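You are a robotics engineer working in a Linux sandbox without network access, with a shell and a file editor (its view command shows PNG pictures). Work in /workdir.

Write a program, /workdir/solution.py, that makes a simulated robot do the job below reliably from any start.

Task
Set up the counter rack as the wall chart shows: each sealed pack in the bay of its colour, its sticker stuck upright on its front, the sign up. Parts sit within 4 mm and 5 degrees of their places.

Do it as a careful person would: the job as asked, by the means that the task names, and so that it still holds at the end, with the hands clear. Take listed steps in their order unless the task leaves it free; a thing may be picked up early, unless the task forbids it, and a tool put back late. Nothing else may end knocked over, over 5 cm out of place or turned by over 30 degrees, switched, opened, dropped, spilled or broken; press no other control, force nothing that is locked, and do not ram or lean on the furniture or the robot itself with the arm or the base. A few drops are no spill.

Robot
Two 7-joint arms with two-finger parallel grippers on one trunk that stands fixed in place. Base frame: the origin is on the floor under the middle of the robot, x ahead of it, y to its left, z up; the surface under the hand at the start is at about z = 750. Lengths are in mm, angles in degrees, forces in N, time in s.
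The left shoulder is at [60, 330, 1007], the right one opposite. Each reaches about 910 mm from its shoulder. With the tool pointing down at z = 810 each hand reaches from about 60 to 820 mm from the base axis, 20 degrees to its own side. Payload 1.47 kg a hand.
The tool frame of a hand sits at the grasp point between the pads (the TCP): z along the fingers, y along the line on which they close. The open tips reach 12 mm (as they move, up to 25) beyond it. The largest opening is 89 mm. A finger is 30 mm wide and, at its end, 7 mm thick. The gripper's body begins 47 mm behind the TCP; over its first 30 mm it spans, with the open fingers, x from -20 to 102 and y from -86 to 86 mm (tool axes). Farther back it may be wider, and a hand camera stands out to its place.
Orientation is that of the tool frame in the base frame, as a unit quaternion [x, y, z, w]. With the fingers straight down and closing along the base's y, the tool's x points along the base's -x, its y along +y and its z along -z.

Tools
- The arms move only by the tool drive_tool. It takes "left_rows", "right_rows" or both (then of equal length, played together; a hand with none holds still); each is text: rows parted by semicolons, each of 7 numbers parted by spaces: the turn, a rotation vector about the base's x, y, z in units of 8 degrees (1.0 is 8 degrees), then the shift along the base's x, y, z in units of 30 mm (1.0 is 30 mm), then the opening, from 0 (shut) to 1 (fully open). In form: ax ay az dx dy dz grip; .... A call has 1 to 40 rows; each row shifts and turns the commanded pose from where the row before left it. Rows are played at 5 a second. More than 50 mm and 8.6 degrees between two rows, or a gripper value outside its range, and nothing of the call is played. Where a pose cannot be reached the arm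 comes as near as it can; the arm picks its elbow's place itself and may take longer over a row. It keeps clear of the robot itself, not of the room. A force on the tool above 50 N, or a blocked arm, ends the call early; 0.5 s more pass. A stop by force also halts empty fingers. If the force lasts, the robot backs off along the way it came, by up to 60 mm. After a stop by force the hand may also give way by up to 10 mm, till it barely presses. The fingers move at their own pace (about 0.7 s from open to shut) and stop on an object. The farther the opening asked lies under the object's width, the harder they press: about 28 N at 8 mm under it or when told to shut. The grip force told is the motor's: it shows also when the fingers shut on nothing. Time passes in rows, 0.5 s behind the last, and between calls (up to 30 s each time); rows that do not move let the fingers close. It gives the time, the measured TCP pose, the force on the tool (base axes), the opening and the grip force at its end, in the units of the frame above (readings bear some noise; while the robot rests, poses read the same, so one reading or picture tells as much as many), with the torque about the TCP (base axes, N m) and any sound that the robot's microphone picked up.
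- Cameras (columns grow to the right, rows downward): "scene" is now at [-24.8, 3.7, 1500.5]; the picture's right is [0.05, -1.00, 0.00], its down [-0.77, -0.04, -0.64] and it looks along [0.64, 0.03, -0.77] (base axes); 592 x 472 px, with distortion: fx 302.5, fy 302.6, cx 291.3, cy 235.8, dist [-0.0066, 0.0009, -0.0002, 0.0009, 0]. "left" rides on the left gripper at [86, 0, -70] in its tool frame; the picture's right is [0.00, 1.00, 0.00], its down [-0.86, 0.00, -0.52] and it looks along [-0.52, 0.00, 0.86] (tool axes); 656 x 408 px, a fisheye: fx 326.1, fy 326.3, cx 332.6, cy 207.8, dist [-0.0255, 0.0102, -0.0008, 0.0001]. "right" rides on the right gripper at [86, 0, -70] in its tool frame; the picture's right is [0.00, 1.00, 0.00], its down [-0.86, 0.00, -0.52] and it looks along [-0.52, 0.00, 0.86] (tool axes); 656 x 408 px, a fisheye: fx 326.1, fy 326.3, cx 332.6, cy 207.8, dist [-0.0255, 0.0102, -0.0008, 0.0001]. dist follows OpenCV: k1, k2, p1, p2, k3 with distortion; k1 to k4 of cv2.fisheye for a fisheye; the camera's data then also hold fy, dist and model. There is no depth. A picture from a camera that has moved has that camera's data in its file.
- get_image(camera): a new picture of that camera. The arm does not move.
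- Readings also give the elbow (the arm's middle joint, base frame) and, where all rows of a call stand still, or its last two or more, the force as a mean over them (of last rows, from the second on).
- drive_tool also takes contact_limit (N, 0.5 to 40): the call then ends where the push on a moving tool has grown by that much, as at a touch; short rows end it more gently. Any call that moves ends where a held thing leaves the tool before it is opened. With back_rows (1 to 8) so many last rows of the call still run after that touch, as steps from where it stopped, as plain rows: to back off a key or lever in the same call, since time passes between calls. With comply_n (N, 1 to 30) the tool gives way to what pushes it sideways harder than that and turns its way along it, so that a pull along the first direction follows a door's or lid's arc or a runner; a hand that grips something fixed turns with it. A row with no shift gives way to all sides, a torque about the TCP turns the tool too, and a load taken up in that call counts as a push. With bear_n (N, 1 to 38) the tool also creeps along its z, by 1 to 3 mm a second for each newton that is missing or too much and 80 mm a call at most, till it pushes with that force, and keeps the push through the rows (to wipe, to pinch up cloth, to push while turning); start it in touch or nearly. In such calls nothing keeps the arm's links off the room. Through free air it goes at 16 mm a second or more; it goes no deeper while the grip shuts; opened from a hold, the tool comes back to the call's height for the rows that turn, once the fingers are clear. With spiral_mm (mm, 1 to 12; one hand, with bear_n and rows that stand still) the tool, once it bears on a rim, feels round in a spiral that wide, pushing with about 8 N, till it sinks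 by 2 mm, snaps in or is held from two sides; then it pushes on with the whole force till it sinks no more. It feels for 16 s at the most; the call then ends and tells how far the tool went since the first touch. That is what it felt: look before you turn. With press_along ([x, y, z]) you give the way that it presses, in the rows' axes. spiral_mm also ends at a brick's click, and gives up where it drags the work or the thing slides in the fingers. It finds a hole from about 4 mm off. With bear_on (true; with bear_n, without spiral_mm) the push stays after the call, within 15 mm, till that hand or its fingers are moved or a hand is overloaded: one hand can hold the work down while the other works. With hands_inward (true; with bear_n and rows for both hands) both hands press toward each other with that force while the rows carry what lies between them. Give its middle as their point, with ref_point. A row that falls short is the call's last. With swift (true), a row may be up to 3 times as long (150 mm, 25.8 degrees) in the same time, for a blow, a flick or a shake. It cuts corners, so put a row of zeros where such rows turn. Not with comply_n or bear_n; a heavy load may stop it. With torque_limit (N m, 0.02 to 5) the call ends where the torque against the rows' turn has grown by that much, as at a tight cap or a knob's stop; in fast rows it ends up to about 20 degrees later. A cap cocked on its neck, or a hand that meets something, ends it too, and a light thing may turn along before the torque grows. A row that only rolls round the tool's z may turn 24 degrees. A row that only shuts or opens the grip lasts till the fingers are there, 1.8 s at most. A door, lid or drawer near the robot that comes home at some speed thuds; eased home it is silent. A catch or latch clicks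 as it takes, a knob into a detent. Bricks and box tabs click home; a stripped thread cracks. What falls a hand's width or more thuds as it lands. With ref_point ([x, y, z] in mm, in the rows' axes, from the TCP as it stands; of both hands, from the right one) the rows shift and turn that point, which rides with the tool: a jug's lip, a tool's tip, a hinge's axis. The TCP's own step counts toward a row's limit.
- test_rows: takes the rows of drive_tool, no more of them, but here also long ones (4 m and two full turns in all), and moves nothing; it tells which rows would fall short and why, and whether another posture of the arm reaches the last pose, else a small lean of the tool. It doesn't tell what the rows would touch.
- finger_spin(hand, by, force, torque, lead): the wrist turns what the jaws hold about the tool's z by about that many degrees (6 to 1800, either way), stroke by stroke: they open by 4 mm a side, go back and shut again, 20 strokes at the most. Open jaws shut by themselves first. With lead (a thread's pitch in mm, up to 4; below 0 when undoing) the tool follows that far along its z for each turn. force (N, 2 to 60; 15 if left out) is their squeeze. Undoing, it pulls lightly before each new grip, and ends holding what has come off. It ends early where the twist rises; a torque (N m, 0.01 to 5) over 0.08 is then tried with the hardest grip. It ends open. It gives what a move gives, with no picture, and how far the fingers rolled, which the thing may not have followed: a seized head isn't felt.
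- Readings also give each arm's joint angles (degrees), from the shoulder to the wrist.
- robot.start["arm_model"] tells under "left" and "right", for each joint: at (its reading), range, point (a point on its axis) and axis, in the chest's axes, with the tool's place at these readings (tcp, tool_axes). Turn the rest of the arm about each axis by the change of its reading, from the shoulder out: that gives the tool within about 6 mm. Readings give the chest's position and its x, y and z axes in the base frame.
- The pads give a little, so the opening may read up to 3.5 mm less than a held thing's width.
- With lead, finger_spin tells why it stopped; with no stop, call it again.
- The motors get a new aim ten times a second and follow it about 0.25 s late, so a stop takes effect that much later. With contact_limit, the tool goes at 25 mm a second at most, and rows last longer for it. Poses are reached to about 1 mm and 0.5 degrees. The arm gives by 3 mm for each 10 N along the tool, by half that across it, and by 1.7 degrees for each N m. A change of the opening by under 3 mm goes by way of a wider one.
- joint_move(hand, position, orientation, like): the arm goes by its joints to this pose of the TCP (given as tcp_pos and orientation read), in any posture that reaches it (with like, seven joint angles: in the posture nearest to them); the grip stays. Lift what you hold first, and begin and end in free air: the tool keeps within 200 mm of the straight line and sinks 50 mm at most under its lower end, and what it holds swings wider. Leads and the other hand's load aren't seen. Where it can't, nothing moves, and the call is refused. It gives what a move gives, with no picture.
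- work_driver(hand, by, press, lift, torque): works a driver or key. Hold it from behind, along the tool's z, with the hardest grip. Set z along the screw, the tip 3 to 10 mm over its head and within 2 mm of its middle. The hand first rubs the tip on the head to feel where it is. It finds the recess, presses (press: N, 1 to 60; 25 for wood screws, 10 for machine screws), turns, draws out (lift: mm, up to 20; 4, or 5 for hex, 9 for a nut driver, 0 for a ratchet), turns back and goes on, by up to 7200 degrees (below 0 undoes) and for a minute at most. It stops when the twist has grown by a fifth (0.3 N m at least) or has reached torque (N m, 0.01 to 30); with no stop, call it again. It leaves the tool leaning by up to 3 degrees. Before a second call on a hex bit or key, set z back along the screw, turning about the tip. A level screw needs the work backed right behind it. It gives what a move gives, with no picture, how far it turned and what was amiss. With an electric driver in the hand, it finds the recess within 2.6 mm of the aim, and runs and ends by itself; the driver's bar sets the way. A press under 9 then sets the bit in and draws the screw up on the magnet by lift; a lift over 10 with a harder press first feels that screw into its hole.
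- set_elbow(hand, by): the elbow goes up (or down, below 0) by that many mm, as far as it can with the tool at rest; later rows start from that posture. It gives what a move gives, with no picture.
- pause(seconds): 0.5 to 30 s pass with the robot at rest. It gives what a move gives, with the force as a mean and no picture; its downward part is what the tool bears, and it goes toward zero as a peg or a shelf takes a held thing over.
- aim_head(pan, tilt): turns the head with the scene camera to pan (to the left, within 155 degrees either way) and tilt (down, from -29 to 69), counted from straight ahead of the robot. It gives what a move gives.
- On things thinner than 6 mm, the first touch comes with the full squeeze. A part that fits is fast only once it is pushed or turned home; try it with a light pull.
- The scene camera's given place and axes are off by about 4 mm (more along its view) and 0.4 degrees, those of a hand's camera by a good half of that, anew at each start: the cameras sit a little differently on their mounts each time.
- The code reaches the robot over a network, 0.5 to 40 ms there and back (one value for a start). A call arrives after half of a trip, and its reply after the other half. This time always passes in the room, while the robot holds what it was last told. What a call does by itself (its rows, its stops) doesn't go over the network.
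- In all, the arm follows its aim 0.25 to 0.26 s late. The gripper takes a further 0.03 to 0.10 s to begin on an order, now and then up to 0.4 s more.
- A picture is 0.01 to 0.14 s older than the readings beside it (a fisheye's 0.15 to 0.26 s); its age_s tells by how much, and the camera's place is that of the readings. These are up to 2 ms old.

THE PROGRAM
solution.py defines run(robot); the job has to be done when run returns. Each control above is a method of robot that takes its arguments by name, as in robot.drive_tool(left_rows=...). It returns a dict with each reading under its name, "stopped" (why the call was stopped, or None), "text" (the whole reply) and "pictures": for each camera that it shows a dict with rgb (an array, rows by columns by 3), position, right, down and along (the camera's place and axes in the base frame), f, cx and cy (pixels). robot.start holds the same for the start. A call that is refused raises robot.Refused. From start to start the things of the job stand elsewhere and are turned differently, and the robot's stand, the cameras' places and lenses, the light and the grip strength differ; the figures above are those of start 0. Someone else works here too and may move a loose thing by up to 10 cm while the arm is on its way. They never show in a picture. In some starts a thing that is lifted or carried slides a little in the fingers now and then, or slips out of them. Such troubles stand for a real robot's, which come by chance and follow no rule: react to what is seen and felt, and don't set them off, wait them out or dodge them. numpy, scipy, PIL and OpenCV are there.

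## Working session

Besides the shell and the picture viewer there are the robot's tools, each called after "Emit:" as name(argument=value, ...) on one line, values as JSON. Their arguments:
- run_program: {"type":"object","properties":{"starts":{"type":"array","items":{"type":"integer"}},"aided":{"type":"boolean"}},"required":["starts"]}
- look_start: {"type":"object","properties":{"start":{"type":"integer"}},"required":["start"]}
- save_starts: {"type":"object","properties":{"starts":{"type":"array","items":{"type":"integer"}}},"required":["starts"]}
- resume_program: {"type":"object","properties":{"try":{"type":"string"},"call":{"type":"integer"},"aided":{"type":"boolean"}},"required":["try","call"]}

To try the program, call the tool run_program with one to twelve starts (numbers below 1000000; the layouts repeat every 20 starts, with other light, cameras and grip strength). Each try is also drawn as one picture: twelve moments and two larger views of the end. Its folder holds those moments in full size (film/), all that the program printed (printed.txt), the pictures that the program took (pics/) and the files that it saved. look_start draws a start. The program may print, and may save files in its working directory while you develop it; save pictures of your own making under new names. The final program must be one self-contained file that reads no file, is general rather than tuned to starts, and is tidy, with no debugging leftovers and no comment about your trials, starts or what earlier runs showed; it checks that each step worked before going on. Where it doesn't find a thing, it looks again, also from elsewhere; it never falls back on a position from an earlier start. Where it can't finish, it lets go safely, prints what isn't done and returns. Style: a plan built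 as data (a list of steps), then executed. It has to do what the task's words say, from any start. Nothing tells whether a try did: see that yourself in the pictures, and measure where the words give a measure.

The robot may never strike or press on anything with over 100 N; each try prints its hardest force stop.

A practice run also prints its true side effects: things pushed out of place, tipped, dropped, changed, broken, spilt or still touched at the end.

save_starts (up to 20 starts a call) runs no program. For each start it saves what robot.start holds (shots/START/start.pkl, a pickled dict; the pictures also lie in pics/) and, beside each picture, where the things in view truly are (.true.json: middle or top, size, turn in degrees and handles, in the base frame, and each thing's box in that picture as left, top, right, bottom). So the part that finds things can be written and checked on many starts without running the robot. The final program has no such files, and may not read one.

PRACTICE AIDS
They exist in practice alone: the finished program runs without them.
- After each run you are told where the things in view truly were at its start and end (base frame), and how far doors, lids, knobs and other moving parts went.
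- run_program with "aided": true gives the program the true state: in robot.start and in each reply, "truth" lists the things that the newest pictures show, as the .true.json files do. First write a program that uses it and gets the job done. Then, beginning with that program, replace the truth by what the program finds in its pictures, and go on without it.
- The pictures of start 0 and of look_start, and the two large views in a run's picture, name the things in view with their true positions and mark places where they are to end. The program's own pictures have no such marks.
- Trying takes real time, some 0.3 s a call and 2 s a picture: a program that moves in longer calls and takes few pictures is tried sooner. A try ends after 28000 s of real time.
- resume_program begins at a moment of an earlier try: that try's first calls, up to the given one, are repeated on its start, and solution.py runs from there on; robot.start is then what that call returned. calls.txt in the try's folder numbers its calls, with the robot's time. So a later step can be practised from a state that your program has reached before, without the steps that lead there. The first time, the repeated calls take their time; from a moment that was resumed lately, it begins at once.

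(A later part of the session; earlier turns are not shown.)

```bash
cd /workdir; cat src/c_things.py src/d_control.py
```

```text
# ---------------------------------------------------------------- finding things by their colours

TABLE_TOP, WOOD, NAVY = (120, 120, 120), (98, 71, 40), (38, 49, 52)
LINER, WHITE = (141, 137, 97), (158, 155, 133)
BRIGHTER = (1, 1, 1)


def colour_step(outside, inside):
    """The step between two colours, less the part of it that a shadow on the outside would make as well."""
    return np.subtract(inside, outside) * 0.15 + inside - unit(outside) * (unit(outside) @ inside)


class Pattern:
    """Groups of points on and around a thing, each group with the colour expected there. The first is the thing's own."""

    def __init__(self, *groups):
        self.points = np.vstack([points for points, _ in groups])
        index = np.concatenate([[k] * len(points) for k, (points, _) in enumerate(groups)])
        self.tint = tint_of([colour for _, colour in groups])[index]
        self.spread = (0.35, 0.06, 0.11) + np.abs(self.tint) * (0, 0.12, 0.15)
        self.shares = np.eye(len(groups))[index] / np.bincount(index)

    def likeness(self, views, points):
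        """From 0 to 1, for each set of its points in the base frame. What no view shows counts as poor."""
        alike, shown = 0.05, 0.15
        for view in views:
            pixels = view.project(points)
            seen = view.sees(pixels)
            miss = view.sample(view.tint, pixels) - self.tint
            weight = seen * self.shares.sum(1) + 1e-9
            miss[..., 0] -= np.clip(np.average(miss[..., 0], -1, weight), -0.8, 0.5)[..., None]
            alike = alike + (np.exp(-0.5 * ((miss / self.spread) ** 2).sum(-1)) * seen) @ self.shares
            shown = shown + seen @ self.shares
        return np.exp(np.log(alike / shown).mean(-1))

    def stands_out(self, view, points):
        """For each set of its points, how much more of the thing's own colour shows on the thing than around it."""
        pixels = view.project(points)
        seen = view.sees(pixels)
        miss = (view.sample(view.tint, pixels) - self.tint[0]) / self.spread[0] * (0.4, 0.8, 0.6)
        alike = (np.exp(-0.5 * (miss ** 2).sum(-1)) * seen) @ self.shares / (at_least_usual(seen @ self.shares) + 0.05)
        return alike[:, 0] - alike[:, 1:].mean(1)

    def rate(self, views, places, height):
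        """The likeness at each place (x, y, yaw) on the table."""
        scores = []
        for batch in np.array_split(places, len(places) // 4000 + 1):
            xy = (batch[:, :1] + 1j * batch[:, 1:2]) + np.exp(1j * np.radians(batch[:, 2:])) * (self.points @ (1, 1j, 0))
            scores.append(self.likeness(views, np.stack(np.broadcast_arrays(xy.real, xy.imag, height + self.points[:, 2]), -1)))
        return np.concatenate(scores)

    def search(self, views, area, height, spacing, yaws):
        """The likeliest poses within the area (low x, low y, high x, high y), best first, each with its likeness."""
        key = self.points[0]
        spots = grid(np.arange(area[0], area[2], spacing), np.arange(area[1], area[3], spacing), height + key[2])
        miss = np.full(len(spots), np.inf)
        for view in views:
            pixels = view.project(spots[:, None])
            off = np.linalg.norm((view.sample(view.tint, pixels)[:, 0] - self.tint[0]) / self.spread[0] * (0.6, 1, 1), axis=1)
            miss = np.where(view.sees(pixels)[:, 0], np.minimum(miss, off), miss)
        spots = spots[np.argsort(miss)[:min(1200, max(1, (miss < 1.8).sum()))]]
        places = np.vstack([(spots - turn(Z, yaw) @ key) * (1, 1, 0) + (0, 0, yaw) for yaw in yaws])
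        scores, found = self.rate(views, places, height), []
        for _ in range(8):
            place = places[scores.argmax()]
            scores[np.linalg.norm(places[:, :2] - place[:2], axis=1) < 6 * spacing] = 0
            for size in (4, 4, 2, 2, 1, 1):
                around = place + size * grid(*[(0, -1, 1)] * 3) * (1, 1, 0.7)
                rated = self.rate(views, around, height)
                place = around[rated.argmax()]
            found.append((rated.max(), flat(*place[:2], height, place[2])))
        return sorted(found, key=lambda item: -item[0])


def border(x, y, z, count):
    """Points around a rectangle; x and y are its two bounds each."""
    return np.vstack([grid(np.linspace(*x, count[0] + 2)[1:-1], y, z), grid(x, np.linspace(*y, count[1] + 2)[1:-1], z)])


def rectangle(frame, x, y, step):
    """The lines around a rectangle in the xy plane of the frame, for `Edges`."""
    lines = [((x[0] + 2, y[k], 0), (x[1] - 2, y[k], 0), side * Y) for k, side in enumerate((-1, 1))]
    lines += [((x[k], y[0] + 2, 0), (x[k], y[1] - 2, 0), side * X) for k, side in enumerate((-1, 1))]
    return [(frame(start), frame(end), frame.R @ outward, step) for start, end, outward in lines]


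def circle(centre, radius, count, step):
    """The lines around a level circle, for `Edges`."""
    return [(centre + point - np.cross(point, Z) * 3 / count, centre + point + np.cross(point, Z) * 3 / count, point, step)
            for point in ring(radius, 0, count)]


# ---------------------------------------------------------------- the things of the job

WORK_AREA = (270, -640, 860, 640)
DOWN = axes_from(-Z, Y)

# A flavour's colour in print, its biscuits' colour, and the colour step into the top of a biscuit.
Flavour = namedtuple("Flavour", "name ink filling hue")
FLAVOURS = (Flavour("tart", (70, 43, 25), (58, 51, 42), (-1, -0.4, 1.1)), Flavour("pillow", (146, 118, 32), (96, 83, 53), (1, 0.5, -1.4)),
            Flavour("berry", (147, 76, 81), (114, 69, 71), (1, -1.3, 0.3)), Flavour("matcha", (60, 92, 36), (88, 116, 55), (-0.5, 1.3, -0.8)))


class Thing:
    """Something that stands or lies on the table. Subclasses give its shape, colour pattern and edges."""
    height, spacing, yaws = 0.0, 5, range(0, 360, 10)
    least_likeness, least_fit, piece, roughness, weakest = 0.42, 0.5, 10.0, 0.6, 2.5
    lengthwise = (0,)  # shifts from which its ends are sought
    draggable = None  # the fingertips' pose on it while it is dragged
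    play = None  # along and about which of its axes it can be seen to slide in the fingers
    pose, place = None, None  # in the base frame, and in the rack's once it sits there

    def solids(self):
        return [solid.carried(self.pose) for solid in self.shape] if self.pose else []

    def cover(self):
        """The solids that hide what lies behind it."""
        return self.solids()

    def edges(self, view, pose):
        return Edges(self.lines(pose.inverse()(view.pose.p)), self.piece)

    def fit(self, views, pose, freedom=(8, 8, 0, 0, 0, 5), **options):
        """The pose near the given one that suits the edges in the views, and how well it does."""
        return fit_edges(views, self.edges, pose, freedom, weakest=self.weakest, roughness=self.roughness, **options)

    def shown(self, views):
        """The share of it that the best of the views would show."""
        return max(view.sees(view.project(self.pose(self.pattern.points))).mean() for view in views)

    def likeness(self, views, pose):
        return self.pattern.likeness(views, pose(self.pattern.points)[None])[0]

    def judge(self, views, pose):
        """The pose near the given one that suits the views best, and its merit: 0 where they don't show it, else up to 1."""
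        pose, fit = self.confirm(views, pose)
        merit = fit * self.likeness(views, pose)
        return pose, merit if fit > self.least_fit and merit > 0.2 else 0

    def sightings(self, views, area):
        """The poses within the area that look like such a thing, the likeliest first, each with its merit."""
        for likeness, pose in self.pattern.search(views, area, TABLE + self.height, self.spacing, self.yaws):
            if likeness > self.least_likeness:
                yield self.judge(views, pose)

    def confirm(self, views, pose):
        return max((self.fit(views, pose * Pose(shift * X)) for shift in self.lengthwise), key=lambda found: round(found[1], 2))


class Rack(Thing):
    """x runs along it to the right, y to its back. The backrest's frame has y up the slope and z out of it."""
    name, spacing, yaws, piece = "rack", 10, range(-150, -29, 6), 7.0
    backrest = Pose((0, 21.2, 91.3), turn(X, 60))
    fascia = Pose((0, -55.6, 22), turn(X, 90))
    bay_middles = (-120, -40, 40, 120)
    shape = [Box(Pose(), (-164, -59, 0), (164, 59, 12)), Box(backrest, (-164, -89, -5), (164, 0, 0)),
             Box(backrest, (-164, -89, 0), (164, -61, 35)), Box(Pose(), (-164, -56, 0), (164, -50, 31))]
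    pattern = Pattern((backrest(grid((0, -80, 80, -156, 156), (-10, -30, -50), 0)), WOOD),
                      (grid(np.linspace(-156, 156, 12), -47, 38), WOOD),
                      (np.vstack([backrest(grid((-174, 174), (-10, -30, -50), 0)), grid((-150, -90, -30, 30, 90, 150), -72, 0)]), TABLE_TOP))

    def __init__(self):
        self.bays = {}

    def read_bays(self, views):
        """The middle of the bay of each flavour's colour; nothing where the colours can't be told apart."""
        misses = np.zeros((4, 4))
        for bay, middle in enumerate(self.bay_middles):
            points = (self.pose * self.backrest)(grid(middle + np.array([-12, 0, 12]), (-42, -30, -18), 0))
            for index, flavour in enumerate(FLAVOURS):
                misses[index, bay] = -Pattern((points, flavour.ink)).likeness(views, points[None])[0]
        bays = {flavour: self.bay_middles[bay] for flavour, bay in zip(FLAVOURS, misses.argmin(1))}
        return bays if len(set(bays.values())) == 4 else {}

    def lines(self, eye):
        wood = colour_step(TABLE_TOP, WOOD)
        lines = [line for line in Box(self.backrest, (-163.4, -50, -4.5), (163.4, 0, 0)).outline(eye, wood)
                 if line[2] @ self.backrest.y > -0.1 and line[2][0] * eye[0] < 170]
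        if eye[1] < -60:
            lines.append(((-160, -59.3, 3.4), (160, -59.3, 3.4), -Y - Z, wood))
        elif eye[1] < 0.18 * eye[2] - 61:
            lines.append(((-160, -59, 12), (160, -59, 12), -Y, wood))
        for flavour, middle in self.bays.items():
            step = colour_step(WOOD, flavour.ink) if flavour.name != "tart" else (-1, -1, -0.5)
            lines += rectangle(self.backrest, (middle - 22, middle + 22), (-54.5, -4.5), step)
            if eye[1] < -54.5 - 0.3 * eye[2]:
                lines += rectangle(self.fascia, (middle - 30, middle + 30), (-8.4, 8.4), step)
        return lines

    def seat(self, flavour):
        """The place of a pack that sits in its bay."""
        return self.backrest * Pose((self.bays[flavour], -27.8, 13))


class Pack(Thing):
    """y runs to its sealed end, z out of its front."""
    height, yaws, least_fit, roughness, weakest = 13.0, range(0, 360, 12), 0.4, 0.9, 1.2
    shape = [Box(Pose(), (-28, -57, -13), (28, 34, 13)), Box(Pose(), (-28, 34, -6), (28, 57, 6))]
    draggable, play, seal = Pose((0, -15, 13), DOWN), (0, 1, 1, 1, 0, 0), 45.5

    def __init__(self, flavour):
        self.flavour, self.name = flavour, f"{flavour.name} pack"
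        if flavour.name == "tart":
            biscuits, filling = [(4.9, 4.1, 12.2), (-4.9, -34.5, 12.2)], ring(10, 0, 12)
            self.tops = [line for centre in biscuits for line in circle(centre, 15.2, 24, flavour.hue)]
        elif flavour.name == "pillow":
            biscuits, filling = grid((-17, 0, 17), np.arange(-46, 19, 16), 8), ring(3, 0, 2)
            self.tops = [line for centre in biscuits for line in rectangle(Pose(centre), (-7, 7), (-6.8, 6.8), flavour.hue)]
        else:
            biscuits, filling = grid((-13, 13), (-39.6, -13.6, 12.4), 9.2), ring(7, 0, 4)
            self.tops = [line for centre in biscuits for line in circle(centre, 11.5, 12, flavour.hue)]
        self.pattern = Pattern((np.vstack([centre + filling for centre in biscuits]), flavour.filling),
                               (border((-34, 34), (-62, 33), 0, (4, 6)), TABLE_TOP))

    def cover(self):
        return [Box(self.pose, (-25, -53, -11), (25, 24, 11))] if self.pose else []

    def lines(self, eye):
        return self.tops

    def seal_contrast(self, views, pose):
        """How much more yellow than the film on both sides of it the seal's line is; a little where that isn't seen."""
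        contrasts = [0.007]
        for view in views:
            pixels = view.project(pose(grid(np.linspace(-22, 22, 12), self.seal + np.arange(-8, 9), 1)).reshape(17, 12, 3))
            level, seen = view.sample(view.tint, pixels)[..., 2], view.sees(pixels).all(0)
            if seen.sum() > 5:
                ridge = level[4:-4] - np.maximum(level[:-8], level[8:])
                contrasts += [np.clip(ridge[:, seen], -0.03, 0.1).mean(1).max()] * 3
        return np.mean(contrasts)

    def confirm(self, views, pose):
        both = [self.fit(views, at) for at in (pose, pose * flat(0, -29, 0, 180))]
        return max(both, key=lambda found: self.seal_contrast(views, found[0]))


class Post(Thing):
    """x runs along it."""
    name, height, yaws, lengthwise, play = "post", 7.0, range(0, 180, 4), (0, -10, 10), (0, 0, 1, 0, 1, 0)
    shape, draggable = [Box(Pose(), (-85, -7, -7), (85, 7, 7))], Pose(7 * Z, axes_from(-Z, X))
    pattern = Pattern((grid((0, *np.linspace(-78, 78, 14)), 0, 4), WOOD), (grid(np.linspace(-70, 70, 8), (-19, 19), 0), TABLE_TOP),
                      (grid((-95, 95), (-3, 3), 0), TABLE_TOP))

    def lines(self, eye):
        step = colour_step(TABLE_TOP, WOOD)
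        sides = [line for line in Box(Pose(), (-80, -7, -7), (80, 7, 7)).outline(eye, step) if not line[2][0]]
        facing, ends = Z if abs(eye[2]) > abs(eye[1]) else Y, []
        for side in (1, -1):
            corners = [side * x * X + depth * facing for x, half in ((85, 4.5), (80.5, 7)) for depth in (half, -half)]
            corner = max(corners, key=lambda point: side * (point - eye)[0] / abs((point - eye) @ facing))
            ends += [(corner - 4 * np.cross(X, facing), corner + 4 * np.cross(X, facing), side * X, step)] * 4
        return sides + ends


class Sign(Thing):
    """x runs along it, z up."""
    name, height, spacing, yaws = "sign", 26.0, 7, range(0, 180, 4)
    lengthwise, play = (0, -10, 10, -20, 20), (1, 0, 1, 0, 1, 0)
    shape = [Box(Pose(), (-131.5, -11.5, -26), (131.5, 11.5, 26))]
    pattern = Pattern((grid((0, *np.linspace(-124, 124, 14)), (0, -7, 7), 26), NAVY), (border((-150, 150), (-40, 40), 0, (8, 2)), TABLE_TOP))

    def lines(self, eye):
        outline = self.shape[0].outline(eye, (-1, -0.6, -0.5))
        return outline + [line for line in outline if line[2][0]] * 2


class Stand(Thing):
    """Its origin lies under the middle of the row of stickers, which lie in the xy plane of the liner's frame."""
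    name, spacing, yaws = "sticker stand", 6, range(-170, -9, 5)
    liner = Pose(55 * Z, turn(X, 60))
    shape = [Box(liner, (-102, -46, -6), (102, 6, 0)), Box(Pose(), (-102, -29, 0), (102, 29, 12))]
    pattern = Pattern((liner(grid((0, *np.linspace(-94, 94, 12)), (-30, -38), 0)), LINER), (liner(grid((-98, -50, 0, 50, 98), (-15, 0), 0)), LINER),
                      (liner(grid((-112, 112), (-35, -20, -5), 0)), TABLE_TOP))

    def lines(self, eye):
        bottom, top, *sides = rectangle(self.liner, (-101.5, 101.5), (-44, 6), colour_step(TABLE_TOP, LINER))
        return [(*bottom[:3], BRIGHTER)] + sides * 2


class Sticker(Thing):
    """x runs to the right of its print, y up, z out of its face."""
    shape, piece = [Box(Pose(), (-20, -22, -1), (20, 22, 1))], 8.0

    def __init__(self, flavour):
        self.flavour, self.name, self.on_liner = flavour, f"{flavour.name} sticker", True
        self.pattern = Pattern((grid(np.linspace(-16, 16, 5), (0, 3), 0), flavour.ink), (grid(np.linspace(-14, 14, 5), (-7, -16.5), 0), WHITE))

    def lines(self, eye):
        lines = rectangle(Pose(), (-17.6, 17.6), (-18.6, -4.8), np.subtract(WHITE, self.flavour.ink))
        if self.on_liner:
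            lines += rectangle(Pose(), (-20, 20), (-22, 22), np.subtract(self.flavour.ink, LINER))
        return lines

    def seek(self, views, poses):
        """The likeliest of the poses, and its likeness."""
        scores = self.pattern.likeness(views, np.array([pose(self.pattern.points) for pose in poses]))
        return poses[scores.argmax()], scores.max()


class Bowl(Thing):
    """Its colour is so much like the table's that it is sought by its rim."""
    name, rim = "bowl", circle(68 * Z, 75, 36, np.subtract(WHITE, TABLE_TOP))
    shape = [Drum(Pose(), 76, 68)]
    pattern = Pattern((np.vstack([(0, 0, 68), ring(40, 68, 8), ring(68, 68, 20)]), WHITE), (ring(90, 68, 20), TABLE_TOP))

    def lines(self, eye):
        return self.rim

    def sightings(self, views, area):
        poses = [Pose(spot) for spot in grid(np.arange(area[0], area[2], 8), np.arange(area[1], area[3], 8), TABLE)]
        support = sum(edge_support(view, poses, Edges(self.rim, 20), 7) for view in views)
        return (self.judge(views, poses[k]) for k in np.argsort(-support)[:6])


# ---------------------------------------------------------------- moving the arms

class Trouble(Exception):
    """A step can't go on as planned."""


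class Kinematics:
    def __init__(self, start, side):
        model = start["arm_model"][side]
        chest = Pose(start["chest position"], np.transpose(start["chest axes"]))
        self.home, self.limits = np.array(model["at"]), np.array(model["range"])
        self.points = chest(model["point"])
        self.axes = np.array([unit(chest.R @ axis) for axis in model["axis"]])
        self.tool = chest * Pose(model["tcp"], np.transpose(model["tool_axes"]))

    def forward(self, joints):
        """The tool's pose, a point on each joint's axis, and the axes."""
        turns = Rotation.from_rotvec(self.axes * (joints - self.home)[:, None], degrees=True).as_matrix()
        R, p, points, axes = np.eye(3), np.zeros(3), [], []
        for step, point, axis in zip(turns, self.points, self.axes):
            points.append(R @ point + p)
            axes.append(R @ axis)
            R, p = R @ step, points[-1] - R @ step @ point
        return Pose(p, R) * self.tool, np.array(points), np.array(axes)

    def inverse(self, goal, joints):
        """The joint angles near the given ones that reach the goal, or None. A shift of 300 mm counts as a radian."""
        for _ in range(25):
            tool, points, axes = self.forward(joints)
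            miss = np.r_[(goal.p - tool.p) / 300, np.radians(rotvec(goal.R @ tool.R.T))]
            if np.linalg.norm(miss) < 0.004:
                return joints
            jacobian = np.vstack([np.cross(axes, tool.p - points).T / 300, axes.T])
            step = np.degrees(jacobian.T @ np.linalg.solve(jacobian @ jacobian.T + 1e-3 * np.eye(6), miss))
            joints = np.clip(joints + step * min(1, 30 / abs(step).max()), self.limits[:, 0] + 2, self.limits[:, 1] - 2)
        return None

    def strain(self, joints):
        """Grows near the joints' limits, with a stretched arm or wrist, and with a low elbow or wrist."""
        play = np.minimum(joints - self.limits[:, 0], self.limits[:, 1] - joints)
        elbow, wrist = self.forward(joints)[1][3:5, 2] - TABLE
        lacks = np.r_[20 - play, 0.7 * (60 - joints[3]), 0.7 * (20 - abs(joints[5])), (350 - elbow) / 5, (190 - wrist) / 2]
        return np.sum(np.maximum(0, lacks) ** 2) / 10 + abs(joints[2]) / 15

    def follow(self, path, joints):
        """The greatest strain on the way along the path from these joint angles."""
        worst = 0
        for goal in path:
            joints = self.inverse(goal, joints)
            if joints is None:
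                return np.inf
            worst = max(worst, self.strain(joints))
        return worst

    def posture(self, path):
        """The easiest joint angles for path[0] from which the rest of the path can be followed, and the strain."""
        to_goal = path[0].p - self.points[0]
        bearing = np.degrees(np.arctan2(to_goal[1], to_goal[0])) * np.sign(self.axes[0][2])
        best = None, np.inf
        for swivel in (0, 50, -50):
            for roll in (-110, 0, 110):
                joints = self.inverse(path[0], np.array([bearing + swivel, -10, -0.8 * swivel, 110, 0, 70, roll]))
                if joints is not None and self.strain(joints) < best[1] - 1:
                    strain = self.follow(path, joints)
                    best = (joints, strain) if strain < best[1] else best
        return best


class Hand:
    def __init__(self, robot, side, readings):
        self.robot, self.side, self.readings = robot, side, readings
        self.outward = Y if side == "left" else -Y
        self.arm = Kinematics(robot.start, side)
        self.aim, self.opening = self.pose, FULL_OPENING
        self.mount_error, self.table_colour = None, GREY
        self.load, self.hold = None, None

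    def _read(self, name):
        return np.array(self.readings[f"{self.side}_{name}"], float)

    pose = property(lambda self: Pose(self._read("tcp_pos"), Rotation.from_quat(self._read("orientation")).as_matrix()))
    joints = property(lambda self: self._read("joint angles"))
    width = property(lambda self: float(self._read("grip_width")))

    def solids(self):
        return [solid.carried(self.pose) for solid in hand_solids(self.width)]

    def skin(self):
        """Points all over the hand and what it holds, in the tool's frame."""
        return np.vstack([skin_of(hand_solids(self.width), 25), self.hold(skin_of(self.load.shape))])

    def _note(self, reply, goal, slack):
        """Takes in a reply. A push by either hand resets the commanded pose, so `aim` is drawn toward the readings."""
        self.readings.update(reply)
        if self.load:
            self.load.pose = self.pose * self.hold
        distance, angle = self.pose.gap(goal)
        on_course = not reply["stopped"] and distance < slack and angle < slack / 2
        self.aim = goal.toward(self.pose, 0.35 if on_course else 1)
        return on_course

    def _rows(self, poses):
        """The rows that lead from the pose last commanded through these poses."""
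        rows = [(*rotvec(end.R @ start.R.T) / 8, *(end.p - start.p) / 30, self.opening / FULL_OPENING)
                for start, end in zip([self.aim, *poses], poses)]
        return {f"{self.side}_rows": ";".join(" ".join(f"{value:.5f}" for value in row) for row in rows)}

    def reaches(self, path):
        return "fall short" not in self.robot.test_rows(**self._rows(thinned(path, 40)))["text"]

    def drive(self, *goals, step=25.0, rest=1, **options):
        """Goes straight from goal to goal, `step` mm a row at most. Tells whether it arrived."""
        poses = between([self.aim, *goals], step, min(8.2, step / 1.5)) + [(self.aim, *goals)[-1]] * rest
        for first in range(0, len(poses), 40):
            batch = poses[first:first + 40]
            if not self._note(self.robot.drive_tool(**self._rows(batch), **options), batch[-1], 6 + step / 5):
                return False
        return True

    def move(self, *goals, **options):
        if not self.drive(*goals, **options):
            raise Trouble(f"the {self.side} hand didn't arrive ({self.readings['stopped'] or 'out of reach'})")

    def feel(self, *goals, step=5.0):
        """Goes slowly and stops at a touch. Tells whether it arrived."""
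        return self.drive(*goals, step=step, contact_limit=5)

    def press(self, direction, *goals, **options):
        """Bears lightly along the direction, while standing or on the way through the goals."""
        self.drive(*goals, step=4, rest=1 if goals else 10, bear_n=3, press_along=direction.tolist(), **options)
        self.aim = self.pose

    def grip(self, opening):
        if opening != self.opening:
            self.opening = opening
            self.drive(rest=3)

    def back_off(self, distance):
        self.move(self.aim * Pose(-distance * Z), step=10)

    def swing(self, goal, joints):
        """Goes by its joints, through free air."""
        reply = self.robot.joint_move(hand=self.side, position=goal.p.tolist(), like=joints.tolist(),
                                      orientation=Rotation.from_matrix(goal.R).as_quat().tolist())
        if not self._note(reply, goal, 8):
            raise Trouble(f"the {self.side} hand didn't arrive ({reply['stopped']})")

    def aloft(self, pose, height, joints):
        """The pose at that height at least, drawn in toward the shoulder as far as the arm needs it."""
        pose = pose.shifted(max(0, height - pose.p[2]) * Z)
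        inward = unit((self.arm.points[0] - pose.p) * (1, 1, 0))
        for by in range(0, 200, 20):
            reaching = self.arm.inverse(pose.shifted(by * inward), joints)
            if reaching is not None and reaching[3] > 45:
                return pose.shifted(by * inward), reaching
        return pose, joints

    def picture(self):
        self.readings.update(self.robot.pause(seconds=0.5))
        return self.robot.get_image(camera=self.side)["pictures"][self.side]
```

```bash
cd /workdir; cat src/e_cell.py; cat src/z_run.py
```

```text
# ---------------------------------------------------------------- the work cell: what is where, and how to get about

TABLE_SOLID = Box(Pose(), (0, -1500, 0), (1500, 1500, TABLE))
SURVEY_SPOTS = {"right": [(440, -300, 1070)], "left": [(440, 30, 1070), (440, 320, 1070)]}
SURVEY_SHIFTS = [(0, 0, 0), (70, 70, -20), (30, -70, 0)]


class Cell:
    def __init__(self, robot):
        readings = dict(robot.start)
        self.hands = {side: Hand(robot, side, readings) for side in ("right", "left")}
        self.rack, self.sign, self.stand, self.bowl, self.posts = Rack(), Sign(), Stand(), Bowl(), [Post(), Post()]
        self.packs = {flavour: Pack(flavour) for flavour in FLAVOURS}
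        self.stickers = {flavour: Sticker(flavour) for flavour in FLAVOURS}
        self.things = [self.rack, self.sign, self.stand, self.bowl, *self.packs.values(), *self.posts]
        self.footprints, self.survey_shifts = np.empty((0, 2)), itertools.cycle(SURVEY_SHIFTS)

    def other(self, hand):
        return self.hands["left" if hand.side == "right" else "right"]

    def obstacles(self, *but):
        return [solid for thing in self.things if thing not in but for solid in thing.solids()]

    def is_on_table(self, point):
        """Whether the point lies well within the ground on which things have been seen."""
        return (ConvexHull(self.footprints).equations @ (*point[:2], 1)).max() < -20

    # seeing

    def look(self, hand):
        picture = hand.picture()
        hands = [solid.carried(hand.pose) for solid in hand_solids(hand.width)[:8]] + self.other(hand).solids()
        if hand.mount_error is None:
            error, quality = mount_error_from(picture, hand.width)
            hand.mount_error = error if quality > 0.6 else Pose()
            hand.table_colour = View(picture).without(hands).table_colour()
        return View(picture, hand.mount_error, hand.table_colour).without(hands)

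    def unblocked(self, views, thing):
        """The views without whatever stands in front of the thing; for a post, also without the rack, whose wood is like its own."""
        if thing is self.rack:
            covers = [solid for other in self.things if other is not thing for solid in other.cover()]
            return [view.without(covers) for view in views]
        points, alike = thing.pose(0.7 * skin_of(thing.shape, 30)), self.rack.solids() if thing in self.posts else []
        sights = [np.linspace(points, view.pose.p, 50).reshape(-1, 3) for view in views]
        return [view.without(alike + [solid for solid in self.obstacles(thing) if room(sight, [solid]) < -1])
                for view, sight in zip(views, sights)]

    def put(self, thing, pose):
        """Notes a thing's pose. What sits in the rack goes with the rack."""
        thing.pose = pose
        for part in self.things:
            if part.place:
                part.pose = self.rack.pose * part.place

    def find(self, thing, views, area, least_merit=0):
        """Seeks the thing within the area, clear of all others."""
        skin, others = skin_of(thing.shape), self.obstacles(thing, *[part for part in self.things if part.place])
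        for pose, merit in thing.sightings(views, area):
            if merit > least_merit and room(pose(skin), others) > -5 and room(pose(0.5 * skin), others) > 0:
                self.put(thing, pose)
                return True
        return False

    def recognise(self, thing, views):
        """Notes just where a thing stands, if that is about where it did. Gives the merit."""
        pose, merit = thing.judge(self.unblocked(views, thing), thing.pose)
        if merit:
            self.put(thing, pose)
        return merit

    def track(self, thing, views):
        """Finds a thing again: where it was, or where someone has moved it."""
        merit, nearby = self.recognise(thing, views), np.r_[thing.pose.p[:2] - 130, thing.pose.p[:2] + 130]
        return merit > 0.6 or self.find(thing, self.unblocked(views, thing), nearby, 1.3 * merit) or merit > 0

    def track_neighbours(self, thing, views):
        for other in self.things:
            if other not in (thing, self.rack) and other.pose and not other.place:
                clear = self.unblocked(views, other)
                if other.shown(clear) > 0.8 and other.likeness(clear, other.pose) < other.least_likeness:
                    self.track(other, views)

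    def track_rack(self, views):
        """Notes where just the rack stands, while a part is on its way to it."""
        if not self.recognise(self.rack, views):
            raise Trouble("the rack isn't where it was")

    def survey(self):
        """Looks over the whole table, and again from other spots while something is missing."""
        for _ in SURVEY_SHIFTS:
            shift, views = next(self.survey_shifts), []
            for side, hand in self.hands.items():
                for spot in SURVEY_SPOTS[side]:
                    self.go(hand, Pose(np.add(spot, shift), DOWN), opening=FULL_OPENING)
                    views.append(self.look(hand))
                self.park(hand)
            if self.find_rack(views) and self.find_loose_things(views):
                return
        if not self.rack.bays:
            raise Trouble("the rack and its bays aren't to be seen")

    def find_rack(self, views):
        rack = self.rack
        if not (rack.pose and self.track(rack, views) or self.find(rack, views, WORK_AREA)):
            return False
        rack.bays = rack.bays or rack.read_bays(views)
        return bool(rack.bays and self.recognise(rack, views))

    def find_loose_things(self, views):
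        """Tells whether all were seen. One that wasn't still counts as standing where it last did."""
        loose = [thing for thing in self.things if thing is not self.rack and not thing.place]
        lost = {thing: thing.pose for thing in loose if not (thing.pose and self.track(thing, views))}
        for thing in lost:
            thing.pose = None
        found = [self.find(thing, [view.without(self.obstacles()) for view in views], WORK_AREA) for thing in lost]
        for thing, pose in lost.items():
            thing.pose = thing.pose or pose
        self.footprints = np.vstack([self.footprints, skin_of(self.obstacles(self.bowl), 100)[:, :2]])
        return all(found)

    def refit(self, thing, views, grasp_point):
        """Finds a held thing that may have slid or turned between the pads. Gives its pose and how well that fits."""
        views, pivot = self.unblocked(views, thing), Pose(thing.pose.inverse()(grasp_point))
        edges = [thing.edges(view, thing.pose) for view in views]

        def merit(poses):
            points = np.array([pose(thing.pattern.points) for pose in poses])
            support = sum(edge_support(view, poses, lines, 1.6) + thing.pattern.stands_out(view, points) for view, lines in zip(views, edges))
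            return support - 0.002 * np.array([np.hypot(*pose.gap(thing.pose)) for pose in poses])

        slides = np.array(list(itertools.product(*[range(-21 * free, 21 * free + 1, 3) for free in thing.play])))
        poses = [(thing.pose * pivot).nudged(slide) * pivot.inverse() for slide in slides]
        merits, guesses = merit(poses), [thing.pose]
        for _ in range(4):
            guesses.append(poses[merits.argmax()])
            merits[np.linalg.norm(slides - slides[merits.argmax()], axis=1) < 8] = -np.inf
        freedom = np.where(thing.play, 15, (0.7, 1, 1, 0.5, 0.5, 0.5))
        poses, fits = zip(*[thing.fit(views, guess, freedom, reaches=(5, 4, 3, 2, 2, 2)) for guess in guesses])
        best = np.argmax(merit(poses) + fits)
        return poses[best], fits[best]

    # getting about

    def clearance(self, hand, skin, poses, *but):
        return room(np.vstack([pose(skin) for pose in poses]), self.obstacles(hand.load, *but))

    def go(self, hand, *path, opening):
        """Takes the hand to path[0], in a posture from which it can follow the rest of the path."""
        goal, (joints, strain) = path[0], hand.arm.posture(path)
        if joints is None:
            raise Trouble(f"the {hand.side} arm can't reach that far")
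        skin, straight = skin_of(hand_solids(max(opening, hand.width)), 20), between([hand.aim, goal], 30, 15)
        room_at_ends = self.clearance(hand, skin, [hand.aim, goal])
        hand.opening = hand.opening if hand.load else opening
        if (self.clearance(hand, skin, straight) >= min(30, room_at_ends - 1)
                and hand.arm.follow([*straight, *path], hand.joints) < strain + 20 and hand.reaches([*straight, *path])):
            return hand.move(goal, step=35)
        height = max([TABLE + 150, *skin_of([TABLE_SOLID, *self.obstacles()], 3000)[:, 2]]) + 125
        if hand.aim.p[2] < height - 5:
            hand.drive(hand.aloft(hand.aim, height, hand.joints)[0], step=35)
        if hand.pose.p[2] < height - 30:
            raise Trouble(f"the {hand.side} hand can't rise clear of the things")
        hand.swing(*hand.aloft(goal, height, joints))
        if hand.aim.gap(goal)[0] > 2:
            hand.move(goal, step=35)

    def park(self, hand):
        spot = Pose((330, 0, 1080) + 560 * hand.outward, DOWN)
        if hand.pose.gap(spot)[0] > 20:
            self.go(hand, spot, opening=hand.opening)

    def routes(self, skin, start, end, *but):
        """Ways from above start to above end: turning the short or the long way round, straight or bowed toward the robot."""
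        for bow, winding in itertools.product((0, 120), (0, -np.sign(rotvec(end.R @ start.R.T)[2]))):
            corners = [start.toward(end, k / 4) for k in range(5)]
            corners = [Pose(pose.p - bow * np.sin(k * np.pi / 4) * X, turn(Z, 90 * k * winding) @ pose.R) for k, pose in enumerate(corners)]
            yield self.lifted(skin, [start] + between(corners, 16, 8), *but)

    def carry(self, hand, goal):
        """Takes the hand and what it holds to above the goal, by the route that is easiest on the arm."""
        routes = self.routes(hand.skin(), hand.aim, goal, hand.load)
        hand.move(*min(routes, key=lambda route: hand.arm.follow([*route[::2], goal], hand.joints) + len(route) / 4), step=16)

    def lifted(self, skin, poses, *but):
        """The poses, raised into one arch that passes over everything."""
        obstacles, heights = [TABLE_SOLID, *self.obstacles(*but)], []
        for pose in poses:
            points, lift = pose(skin), 0
            while (lack := 20 - room(points + lift * Z, obstacles)) > 0:
                lift += lack + 4
            heights.append(pose.p[2] + lift)
        heights = ndimage.maximum_filter1d(heights, 5)
        heights = np.minimum(np.maximum.accumulate(heights), np.maximum.accumulate(heights[::-1])[::-1])
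        return [pose.shifted((height - pose.p[2]) * Z) for pose, height in zip(poses, heights)]


# ---------------------------------------------------------------- the job

Step = namedtuple("Step", "title action arguments")
TRIES = 5


class Job:
    def __init__(self, robot):
        self.troubles = (Trouble, robot.Refused)
        self.cell = Cell(robot)
        self.fitter, self.labeller = Fitter(self.cell), Labeller(self.cell)

    def plan(self):
        """The chart's steps in its order. Of the packs, whichever can be grasped comes next."""
        install, stick = self.fitter.install, self.labeller.stick
        return [Step("find the rack and the parts", self.cell.survey, ()),
                *[Step(f"seat the {nth} pack", install, (pack_ways,)) for nth in ("first", "second", "third", "last")],
                *[Step(f"stick on the {sticker.name}", stick, (sticker,)) for sticker in self.cell.stickers.values()],
                Step("stand the left post", install, (post_ways, -SOCKET_ALONG)),
                Step("stand the right post", install, (post_ways, SOCKET_ALONG)),
                Step("put up the sign", install, (sign_ways,))]

    def clear_hands(self):
        """Lays down a held part and takes both hands out of the way."""
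        for hand in self.cell.hands.values():
            hand.aim = hand.pose
            if type(hand.load) not in HANDLING and hand.pose.p[2] < TABLE + 200:
                hand.drive(hand.aim * Pose(-40 * Z), step=8)
        for hand in self.cell.hands.values():
            if type(hand.load) in HANDLING:
                self.fitter.put_down(hand)
        for hand in self.cell.hands.values():
            self.cell.park(hand)

    def let_go_of_all(self):
        if type(self.labeller.right.load) is Sticker:
            self.labeller.put_back()
        self.clear_hands()

    def carry_out(self, step, afresh=True):
        """Tells whether the step got done. With `afresh`, each new try begins with clear hands and a new survey."""
        for attempt in range(TRIES):
            try:
                if attempt and afresh:
                    self.clear_hands()
                    self.cell.survey()
                step.action(*step.arguments)
                return True
            except self.troubles as trouble:
                print(f"{step.title}: {trouble}")
        return False


def run(robot):
    job = Job(robot)
    steps = job.plan()
    while steps and job.carry_out(steps[0]):
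        steps.pop(0)
    last = Step("take the hands clear", job.let_go_of_all, ())
    if not job.carry_out(last, afresh=False):
        steps.append(last)
    for step in steps:
        print(f"Not done: {step.title}")
```

```bash
cd /workdir; cat src/f_parts.py src/g_stickers.py
```

```text
# ---------------------------------------------------------------- putting parts into the rack

TOLERANCE = np.array([4.0, 5.0])
HOVER = 70 * Z
HALF_TURN = Pose(R=turn(Z, 180))
SOCKET_ALONG, SOCKET_BACK, SOCKET_FLOOR, SIGN_HEIGHT = 120.0, 45.0, 12.0, 190.0
NUDGES = [(0, 0, 0), (0, 0, 0), (2, 0, 0), (-2, 0, 0), (0, -2, 0), (0, 2, 0)]

# A way to fit a part: by which hand, with the tool's pose on the part, and with the part's place in the rack.
Way = namedtuple("Way", "thing side grasp place")

# The openings to reach for a part, to squeeze it, while it is held, and to let it go; whether the other hand's camera
# helps; how far short of its place it may stop; and the way in, as offsets from its place in the rack's axes.
Handling = namedtuple("Handling", "opening squeeze width release watched slack entry")
HANDLING = {Pack: Handling(66, 48, 56, 64, False, 4, [Rack.backrest.R @ p for p in ((0, 42, 14), (0, 29, 1.7), (0, -0.5, 1.7))]),
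            Post: Handling(32, 0, 14, 30, True, 15, [130 * Z, 45 * Z, -10 * Z]),
            Sign: Handling(42, 0, 23, 45, True, 5, [45 * Z, 26 * Z, -2 * Z])}


def corner_drop(lean):
    """How far a leaning finger's lower corner lies under the middle of its tip."""
    return 15 * np.sin(np.radians(lean))


def pack_ways(cell):
    packs = sorted((pack for pack in cell.packs.values() if pack.pose), key=lambda pack: pack.pose.p[0])
    return [Way(pack, side, leaning_grasp((0, -8, corner_drop(lean) - 10.5), Y, lean, 55), cell.rack.seat(pack.flavour))
            for pack in packs for side in ("left", "right") for lean in (30, 20, 40, 12)]


def post_ways(cell, along):
    sides = ("left", "right") if along < 0 else ("right", "left")
    return [Way(post, side, end * leaning_grasp((50, 0, corner_drop(lean) - 5), X, lean, 14),
                Pose((along, SOCKET_BACK, SOCKET_FLOOR + 85), axes_from(-X, Y) if side == "left" else axes_from(X, -Y)) * end)
            for side in sides for lean in (45, 35) for post in cell.posts for end in (Pose(), HALF_TURN)]


def sign_ways(cell):
    return [Way(cell.sign, side, end * leaning_grasp((0, 0, 26 - depth), toward, lean, 23), Pose((0, SOCKET_BACK, SIGN_HEIGHT)) * end)
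            for side, toward in (("right", X), ("left", -X)) for lean, depth in ((45, 28), (50, 22), (35, 30)) for end in (Pose(), HALF_TURN)]


class Fitter:
    """Takes parts from the table and fits them into the rack."""

    def __init__(self, cell):
        self.cell, self.taken_from = cell, None

    def install(self, ways_of, *arguments):
        """Fits one more part, by any of the ways that ways_of(cell, *arguments) gives."""
        cell = self.cell
        ways = [way for way in ways_of(cell, *arguments) if way.thing.pose and not way.thing.place]
        if not ways:
            raise Trouble("the part isn't to be seen")
        hand, way, route = self.approach(ways)
        self.taken_from = way.thing.pose
        self.grasp(hand, way, 0.85 * HOVER)
        hand.move(*route, self.entry(way)[0] * way.grasp, step=16)
        eyes = [hand, self.watcher(hand, way)] if HANDLING[type(way.thing)].watched else [hand]
        for _ in range(3):
            self.insert(hand, way, eyes)
            self.let_go(hand)
            if self.sits_right(way, eyes):
                aside = cell.rack.pose.inverse()(way.thing.pose.p) - way.place.p
                way.thing.place = way.place.shifted(aside * X)
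                return
            self.grasp(hand, way, -55 * hand.aim.z)
            self.draw_out(hand, way)
        raise Trouble(f"the {way.thing.name} doesn't come to sit right")

    # planning

    def entry(self, way, nudge=(0, 0, 0)):
        """The part's poses on its way in."""
        return [self.cell.rack.pose * way.place.shifted(offset + nudge) for offset in HANDLING[type(way.thing)].entry]

    def room_to_grasp(self, way, pose):
        skin = skin_of(hand_solids(HANDLING[type(way.thing)].opening), 10)
        descent = [(pose * way.grasp).shifted(share * HOVER) for share in (0, 0.2, 0.5, 1)]
        return self.cell.clearance(self.cell.hands[way.side], skin, descent, way.thing)

    def routes(self, way, pose):
        """The routes by which the arm can bring the part from a pose, each with its cost and the tool's whole path."""
        arm, free = self.cell.hands[way.side].arm, self.room_to_grasp(way, pose)
        pick, entry = pose * way.grasp, [part * way.grasp for part in self.entry(way)]
        if free < 4 or arm.posture([pick.shifted(HOVER), pick])[1] > 80:
            return
        skin = np.vstack([skin_of(hand_solids(HANDLING[type(way.thing)].width), 25), way.grasp.inverse()(skin_of(way.thing.shape))])
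        for route in self.cell.routes(skin, pick, entry[0], way.thing):
            path = [pick.shifted(HOVER), pick, *thinned(route, 2 + len(route) // 2), *entry]
            cost = arm.posture(path)[1] + 6 * max(0, 8 - free)
            if cost < 80:
                yield cost, route, path

    def plan(self, ways):
        """The first way that leaves room for the hand and is easy on the arm, else the easiest one; with its route and path."""
        best, least = None, np.inf
        for way in ways:
            for cost, route, path in self.routes(way, way.thing.pose):
                if cost < least:
                    best, least = (way, route, path), cost
                if least < 20:
                    return best
        return best

    def plan_drag(self, ways):
        """A hand, a hemmed-in part, and the path by which a fingertip slides it to where it can be grasped."""
        cell = self.cell
        lying = [way for way in ways if way.thing.draggable and way.thing.pose.p[2] < TABLE + way.thing.height + 3]
        for length, way, bearing in itertools.product((30, 50, 75, 100), lying, range(0, 360, 30)):
            thing, by, hand = way.thing, length * turn(Z, bearing) @ X, cell.hands[way.side]
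            skin, end = skin_of(thing.shape), thing.pose.shifted(by)
            hemmed = min(8, cell.clearance(hand, skin, [thing.pose], thing))
            if (cell.is_on_table(end.p) and cell.clearance(hand, skin, between([thing.pose, end], 10, 10), thing) > hemmed
                    and self.room_to_grasp(way, end) > 12 and any(cost < 50 for cost, *_ in self.routes(way, end))):
                for roll in range(0, 360, 90):
                    touch = thing.pose * thing.draggable * flat(0, 0, -tip_reach(0), roll)
                    path = [touch.shifted(HOVER), touch, touch.shifted(by)]
                    if cell.clearance(hand, skin_of(hand_solids(0)), path, thing) > 5 and hand.arm.posture(path)[1] < 60:
                        return hand, thing, path
        raise Trouble(f"there is no way to grasp the {ways[0].thing.name}")

    # picking up

    def hover(self, hand, thing, path, opening):
        """Brings the hand to the path's start. Tells whether a close look shows the part where it was taken to be."""
        cell, planned = self.cell, thing.pose
        cell.park(cell.other(hand))
        cell.go(hand, *path, opening=opening)
        views = [cell.look(hand)]
        if not cell.track(thing, views):
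            raise Trouble(f"the {thing.name} isn't where it was")
        cell.track_neighbours(thing, views)
        return max(thing.pose.gap(planned)) < 8

    def drag(self, hand, thing, path):
        if not self.hover(hand, thing, path, 0):
            return
        touch, by = thing.pose * thing.draggable * Pose(-tip_reach(0) * Z), path[2].p - path[1].p
        if hand.feel(Pose(touch.p + 4 * Z, hand.aim.R)):
            hand.press(-Z)
        if abs(hand.pose.p[2] - touch.p[2]) < 4:
            hand.press(-Z, hand.aim.shifted(by))
            thing.pose = thing.pose.shifted(by)
        hand.move(hand.aim.shifted(HOVER), step=12)
        if not self.cell.track(thing, [self.cell.look(hand)]):
            raise Trouble(f"the {thing.name} isn't where it was pushed")

    def approach(self, ways):
        """Brings a hand over a part that it can grasp and carry to its place."""
        for _ in range(8):
            plan = self.plan(ways)
            if not plan:
                self.drag(*self.plan_drag(ways))
                continue
            way, route, path = plan
            hand = self.cell.hands[way.side]
            if self.hover(hand, way.thing, path, HANDLING[type(way.thing)].opening) and self.room_to_grasp(way, way.thing.pose) > 2:
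                if hand.reaches(path):
                    return hand, way, route
                ways = [other for other in ways if other is not way] or ways
        raise Trouble(f"the {ways[0].thing.name} can't be approached")

    def grasp(self, hand, way, offset):
        """Comes at the part from that offset, looks once more, and takes hold."""
        thing, handling, pick = way.thing, HANDLING[type(way.thing)], way.thing.pose * way.grasp
        hand.move(pick.shifted(offset), step=10)
        if hand.feel(pick) and self.lies_between_fingers(hand, thing):
            hand.grip(handling.squeeze)
        if not self.holds(hand, thing):
            hand.grip(handling.opening)
            hand.move(hand.aim.shifted(offset), step=10)
            raise Trouble(f"the fingers didn't get round the {thing.name}")
        hand.load, hand.hold = thing, way.grasp.inverse()

    def lies_between_fingers(self, hand, thing):
        pose, fit = thing.fit(self.cell.unblocked([self.cell.look(hand)], thing), thing.pose, (3, 3, 0, 0, 0, 3))
        return fit > 0.25 and pose.gap(thing.pose)[0] < 7

    @staticmethod
    def holds(hand, thing):
        return abs(hand.width - HANDLING[type(thing)].width + 1) < 3.5

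    # fitting

    def watcher(self, holder, way):
        """Turns the free hand's camera on the part, from where it leaves the holding arm room. Gives that hand."""
        hand, entry = self.cell.other(holder), self.entry(way)
        target = entry[1].p - 35 * Z
        for aside, distance in ((0.3, 300), (0.7, 320), (0.1, 350), (1.2, 370)):
            pose = viewpoint(target, self.cell.rack.pose.R @ (aside * hand.outward[1], 1, -0.45 * np.hypot(aside, 1)), distance)
            if hand.arm.posture([pose])[1] < 80:
                self.cell.go(hand, pose, opening=FULL_OPENING)
                if holder.reaches([part * holder.hold.inverse() for part in entry]):
                    return hand
        raise Trouble(f"the {hand.side} hand finds no place to watch from")

    def measure(self, hand, eyes):
        """Sees how the part sits in the fingers, and where the rack stands."""
        cell, thing = self.cell, hand.load
        if not self.holds(hand, thing):
            raise Trouble(f"the {thing.name} has left the fingers")
        views = [cell.look(eye) for eye in eyes]
        pose, fit = cell.refit(thing, views, hand.pose.p)
        if fit > 0.3:
            thing.pose, hand.hold = pose, hand.pose.inverse() * pose
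        cell.track_rack(views)

    def insert(self, hand, way, eyes):
        """Feels the part in, with a look before each leg. Where it catches, it tries again a little to the side."""
        for nudge in NUDGES:
            for leg in (0, 1):
                self.measure(hand, eyes)
                entry = self.entry(way, nudge)
                if not hand.feel(*[part * hand.hold.inverse() for part in entry[leg:leg + 2]], step=4):
                    break
            short = (way.thing.pose.p - (self.cell.rack.pose * way.place).p) @ unit(entry[1].p - entry[2].p)
            if short < HANDLING[type(way.thing)].slack and self.holds(hand, way.thing):
                return
            self.draw_out(hand, way)
        raise Trouble(f"the {way.thing.name} won't go in")

    def draw_out(self, hand, way):
        first, second, last = self.entry(way)
        out = unit(second.p - last.p)
        hand.move(hand.aim.shifted(out * max(0, (second.p - way.thing.pose.p) @ out)), first * hand.hold.inverse(), step=8)

    def let_go(self, hand):
        thing, hand.load = hand.load, None
        hand.grip(HANDLING[type(thing)].release)
        hand.back_off(55)

    def sits_right(self, way, eyes):
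        """Notes how the part sits, and tells whether that is its place. In doubt, it also looks from higher up."""
        cell, thing, views = self.cell, way.thing, []
        for again in (False, True, True):
            if again:
                eyes[-1].drive(eyes[-1].aim.shifted(45 * Z) * Pose(-15 * Z))
            views += [cell.look(eye) for eye in eyes]
            cell.recognise(cell.rack, views)
            thing.pose = place = cell.rack.pose * way.place
            pose, fit = cell.refit(thing, views, place.p)
            thing.pose = pose if fit > thing.least_fit else None
            if thing.pose and all(pose.gap(place) < TOLERANCE):
                return True
        if not thing.pose:
            raise Trouble(f"the {thing.name} isn't seen in its place")
        return False

    def put_down(self, hand):
        """Lays the held part back where it was taken from; one that has fallen must be sought anew."""
        cell, thing = self.cell, hand.load
        if not self.holds(hand, thing):
            thing.pose = hand.load = None
            return
        cell.park(cell.other(hand))
        goal = self.taken_from * hand.hold.inverse()
        cell.carry(hand, goal)
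        hand.feel(goal)
        self.let_go(hand)
        thing.pose = self.taken_from


# ---------------------------------------------------------------- sticking the stickers on

class Labeller:
    """The right hand peels a sticker off by its free top third, the tab, and lays its foot on the pack.

    The left hand's fingertip pins the foot while the right one lets go, and then dabs the rest down."""
    TAB, FOOT, HANGING = Pose((0, 22 / 3, 0)), (-6, -15.5), 88 / 3

    def __init__(self, cell):
        self.cell, self.right, self.left, self.taken_from = cell, cell.hands["right"], cell.hands["left"], None
        self.aim_off = np.array([0, -0.4, 0])  # on the pack's face, against the way that the stickers tend to miss
        along = turn(Z, -20) @ -Y
        self.pinch = Pose((5, 3.2 + corner_drop(20), 0) - tip_reach(0) * along, axes_from(along, Z))

    def stick(self, sticker):
        cell, right, left = self.cell, self.right, self.left
        face = self.face(sticker)
        paths = {angle: [tab * self.pinch for tab in self.laying(face, angle)] for angle in range(40, 61, 5)}
        angle = min(paths, key=lambda angle: right.arm.posture(paths[angle])[1] + 2 * angle)
        waiting = self.fingertip(face, *self.FOOT, 12) * Pose(-110 * Z)
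        cell.go(left, waiting, waiting * Pose(120 * Z), opening=0)
        self.fetch(sticker, paths[angle])
        cell.carry(right, paths[angle][0])
        right.move(paths[angle][0], step=16)
        self.measure(sticker)
        self.lay(self.face(sticker) * Pose(self.aim_off), angle)
        left.move(waiting)
        self.check(sticker)

    # poses

    def face(self, sticker):
        """The sticker's place on its pack."""
        pack = self.cell.packs[sticker.flavour]
        return self.cell.rack.pose * pack.place * Pose(13 * Z)

    def laying(self, face, angle):
        """The tab's poses while the sticker is laid, at an angle to the face: over it, touching, and with its foot flat."""
        touching = turn(X, angle) @ (0, self.HANGING, 0) - 22 * Y
        return [face * Pose(point, turn(X, angle)) for point in (touching + 12 * Z, touching, (0, 5.6, 7))]

    @staticmethod
    def fingertip(face, x, y, height):
        """The left tool's pose with the edge of its shut fingertips at that point over the face."""
        along = turn(Z, -15) @ turn(Y, -60) @ -Z
        axes = axes_from(along, np.cross(along, Z))
        return face * Pose((x, y, height) - axes @ (-15, 0, tip_reach(0)), axes)

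    # fetching

    def fetch(self, sticker, onward):
        """Gets the sticker into the right hand, in a posture from which that can follow the onward path."""
        if self.find_on_liner(sticker):
            self.peel(sticker, onward)
        elif self.right.load is sticker:
            sticker.on_liner = False
            self.cell.go(self.right, onward[0].shifted(HOVER), *onward, opening=0)
        else:
            raise Trouble(f"the {sticker.name} isn't on its stand")

    def find_on_liner(self, sticker):
        cell, stand, hand = self.cell, self.cell.stand, self.right
        if not stand.pose:
            raise Trouble("the sticker stand isn't to be seen")
        sticker.on_liner = True
        for along in ((0, 1, -1.1), (0.2, 1, -0.9), (-0.2, 1, -1.3)):
            before = stand.pose
            cell.go(hand, viewpoint((before * stand.liner).p, before.R @ along, 220), opening=40)
            views = [cell.look(hand).without(sticker.solids() if hand.load else [])]
            if cell.track(stand, views) and stand.pose.gap(before)[0] < 40:
                row = [stand.pose * stand.liner * Pose((x, y, 0)) for x in range(-90, 91, 2) for y in (-3, 0, 3)]
                pose, likeness = sticker.seek(views, row)
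                pose, fit = sticker.fit(views, pose, (4, 2, 2, 0, 0, 0))
                if likeness > 0.3 and fit > 0.5:
                    sticker.pose, hand.load = pose, None
                    return True
        return False

    def peel(self, sticker, onward):
        cell, hand = self.cell, self.right
        pinch = sticker.pose * self.TAB * Pose(0.7 * Z, turn(X, 30)) * self.pinch
        peeled = pinch.shifted(sticker.pose.R @ (0, -3, 20))
        cell.go(hand, pinch * Pose(-45 * Z), pinch, pinch.shifted(100 * Z), *onward, opening=20)
        pose, fit = sticker.fit(cell.unblocked([cell.look(hand)], cell.stand), sticker.pose, (2, 2, 2, 0, 0, 0))
        if fit > 0.4 and pose.gap(sticker.pose)[0] < 4 and hand.feel(pinch, step=6):
            hand.grip(0)
        if hand.width > 2.5:
            hand.grip(20)
            raise Trouble(f"the fingers didn't get round the {sticker.name}")
        sticker.on_liner, self.taken_from = False, [peeled, pinch]
        hand.load, hand.hold = sticker, (self.TAB * Pose(1.2 * Y) * self.pinch).inverse()
        hand.move(peeled, step=3)

    def put_back(self):
        """Lays the held sticker back on its liner."""
        hand = self.right
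        self.cell.go(hand, self.taken_from[0].shifted(HOVER), *self.taken_from, opening=0)
        hand.feel(*self.taken_from)
        hand.load = None
        hand.grip(20)

    # sticking

    def measure(self, sticker):
        """Sees where the rack stands, and how the sticker sits in the fingers."""
        views = [self.cell.look(self.left)]
        self.cell.track_rack(views)
        pose = self.spot(sticker, views, sticker.pose)
        if not pose:
            raise Trouble(f"the {sticker.name} isn't seen in the fingers")
        self.right.hold = self.right.pose.inverse() * pose

    def spot(self, sticker, views, near):
        """The sticker's pose in the plane of a pose near it, or None. If need be, the left hand looks again."""
        slides = [near * flat(x, y, 0, angle) for x, y, angle in grid(range(-12, 13, 2), range(-12, 13, 2), range(-24, 25, 4))]
        for again in (False, True):
            if again:
                self.left.move(self.left.aim.shifted(25 * near.z))
                views = [self.cell.look(self.left)]
            pose, likeness = sticker.seek(views, slides)
            pose, fit = sticker.fit(views, pose, (4, 4, 0, 0, 0, 4), reaches=(6, 4, 3, 2))
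            if likeness > 0.2 and fit > 0.5:
                return pose
        return None

    def lay(self, face, angle):
        right, left = self.right, self.left
        right.move(*[tab * (right.hold * self.TAB).inverse() for tab in self.laying(face, angle)], step=3)
        left.move(self.fingertip(face, *self.FOOT, 12) * Pose(-20 * Z))
        left.move(self.fingertip(face, *self.FOOT, 12), self.fingertip(face, *self.FOOT, 3), step=4)
        left.press(-face.z, bear_on=True)
        right.aim, right.load = right.pose, None
        right.grip(8)
        right.move(right.aim.shifted(6 * face.y + face.z), right.aim.shifted(22 * face.y + face.z), step=2.5)
        right.back_off(60)
        left.aim = left.pose
        for y in (0, 15):
            left.move(left.aim.shifted(4 * face.z), self.fingertip(face, -2, y, 4), step=5)
            left.press(-face.z)
        left.move(left.aim.shifted(12 * face.z))

    def check(self, sticker):
        """A sticker that is stuck can't be set again, so one that sits off its place is only told."""
        views = [self.cell.look(self.left)]
        self.cell.recognise(self.cell.rack, views)
        pose = self.spot(sticker, views, self.face(sticker))
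        if not pose:
            raise Trouble(f"the {sticker.name} isn't seen on its pack")
        gap = pose.gap(self.face(sticker))
        self.aim_off -= 0.4 * np.clip(self.face(sticker).inverse()(pose.p), -3, 3)
        if any(gap > TOLERANCE):
            print(f"The {sticker.name} sits {gap[0]:.0f} mm and {gap[1]:.0f} degrees off its place.")
```

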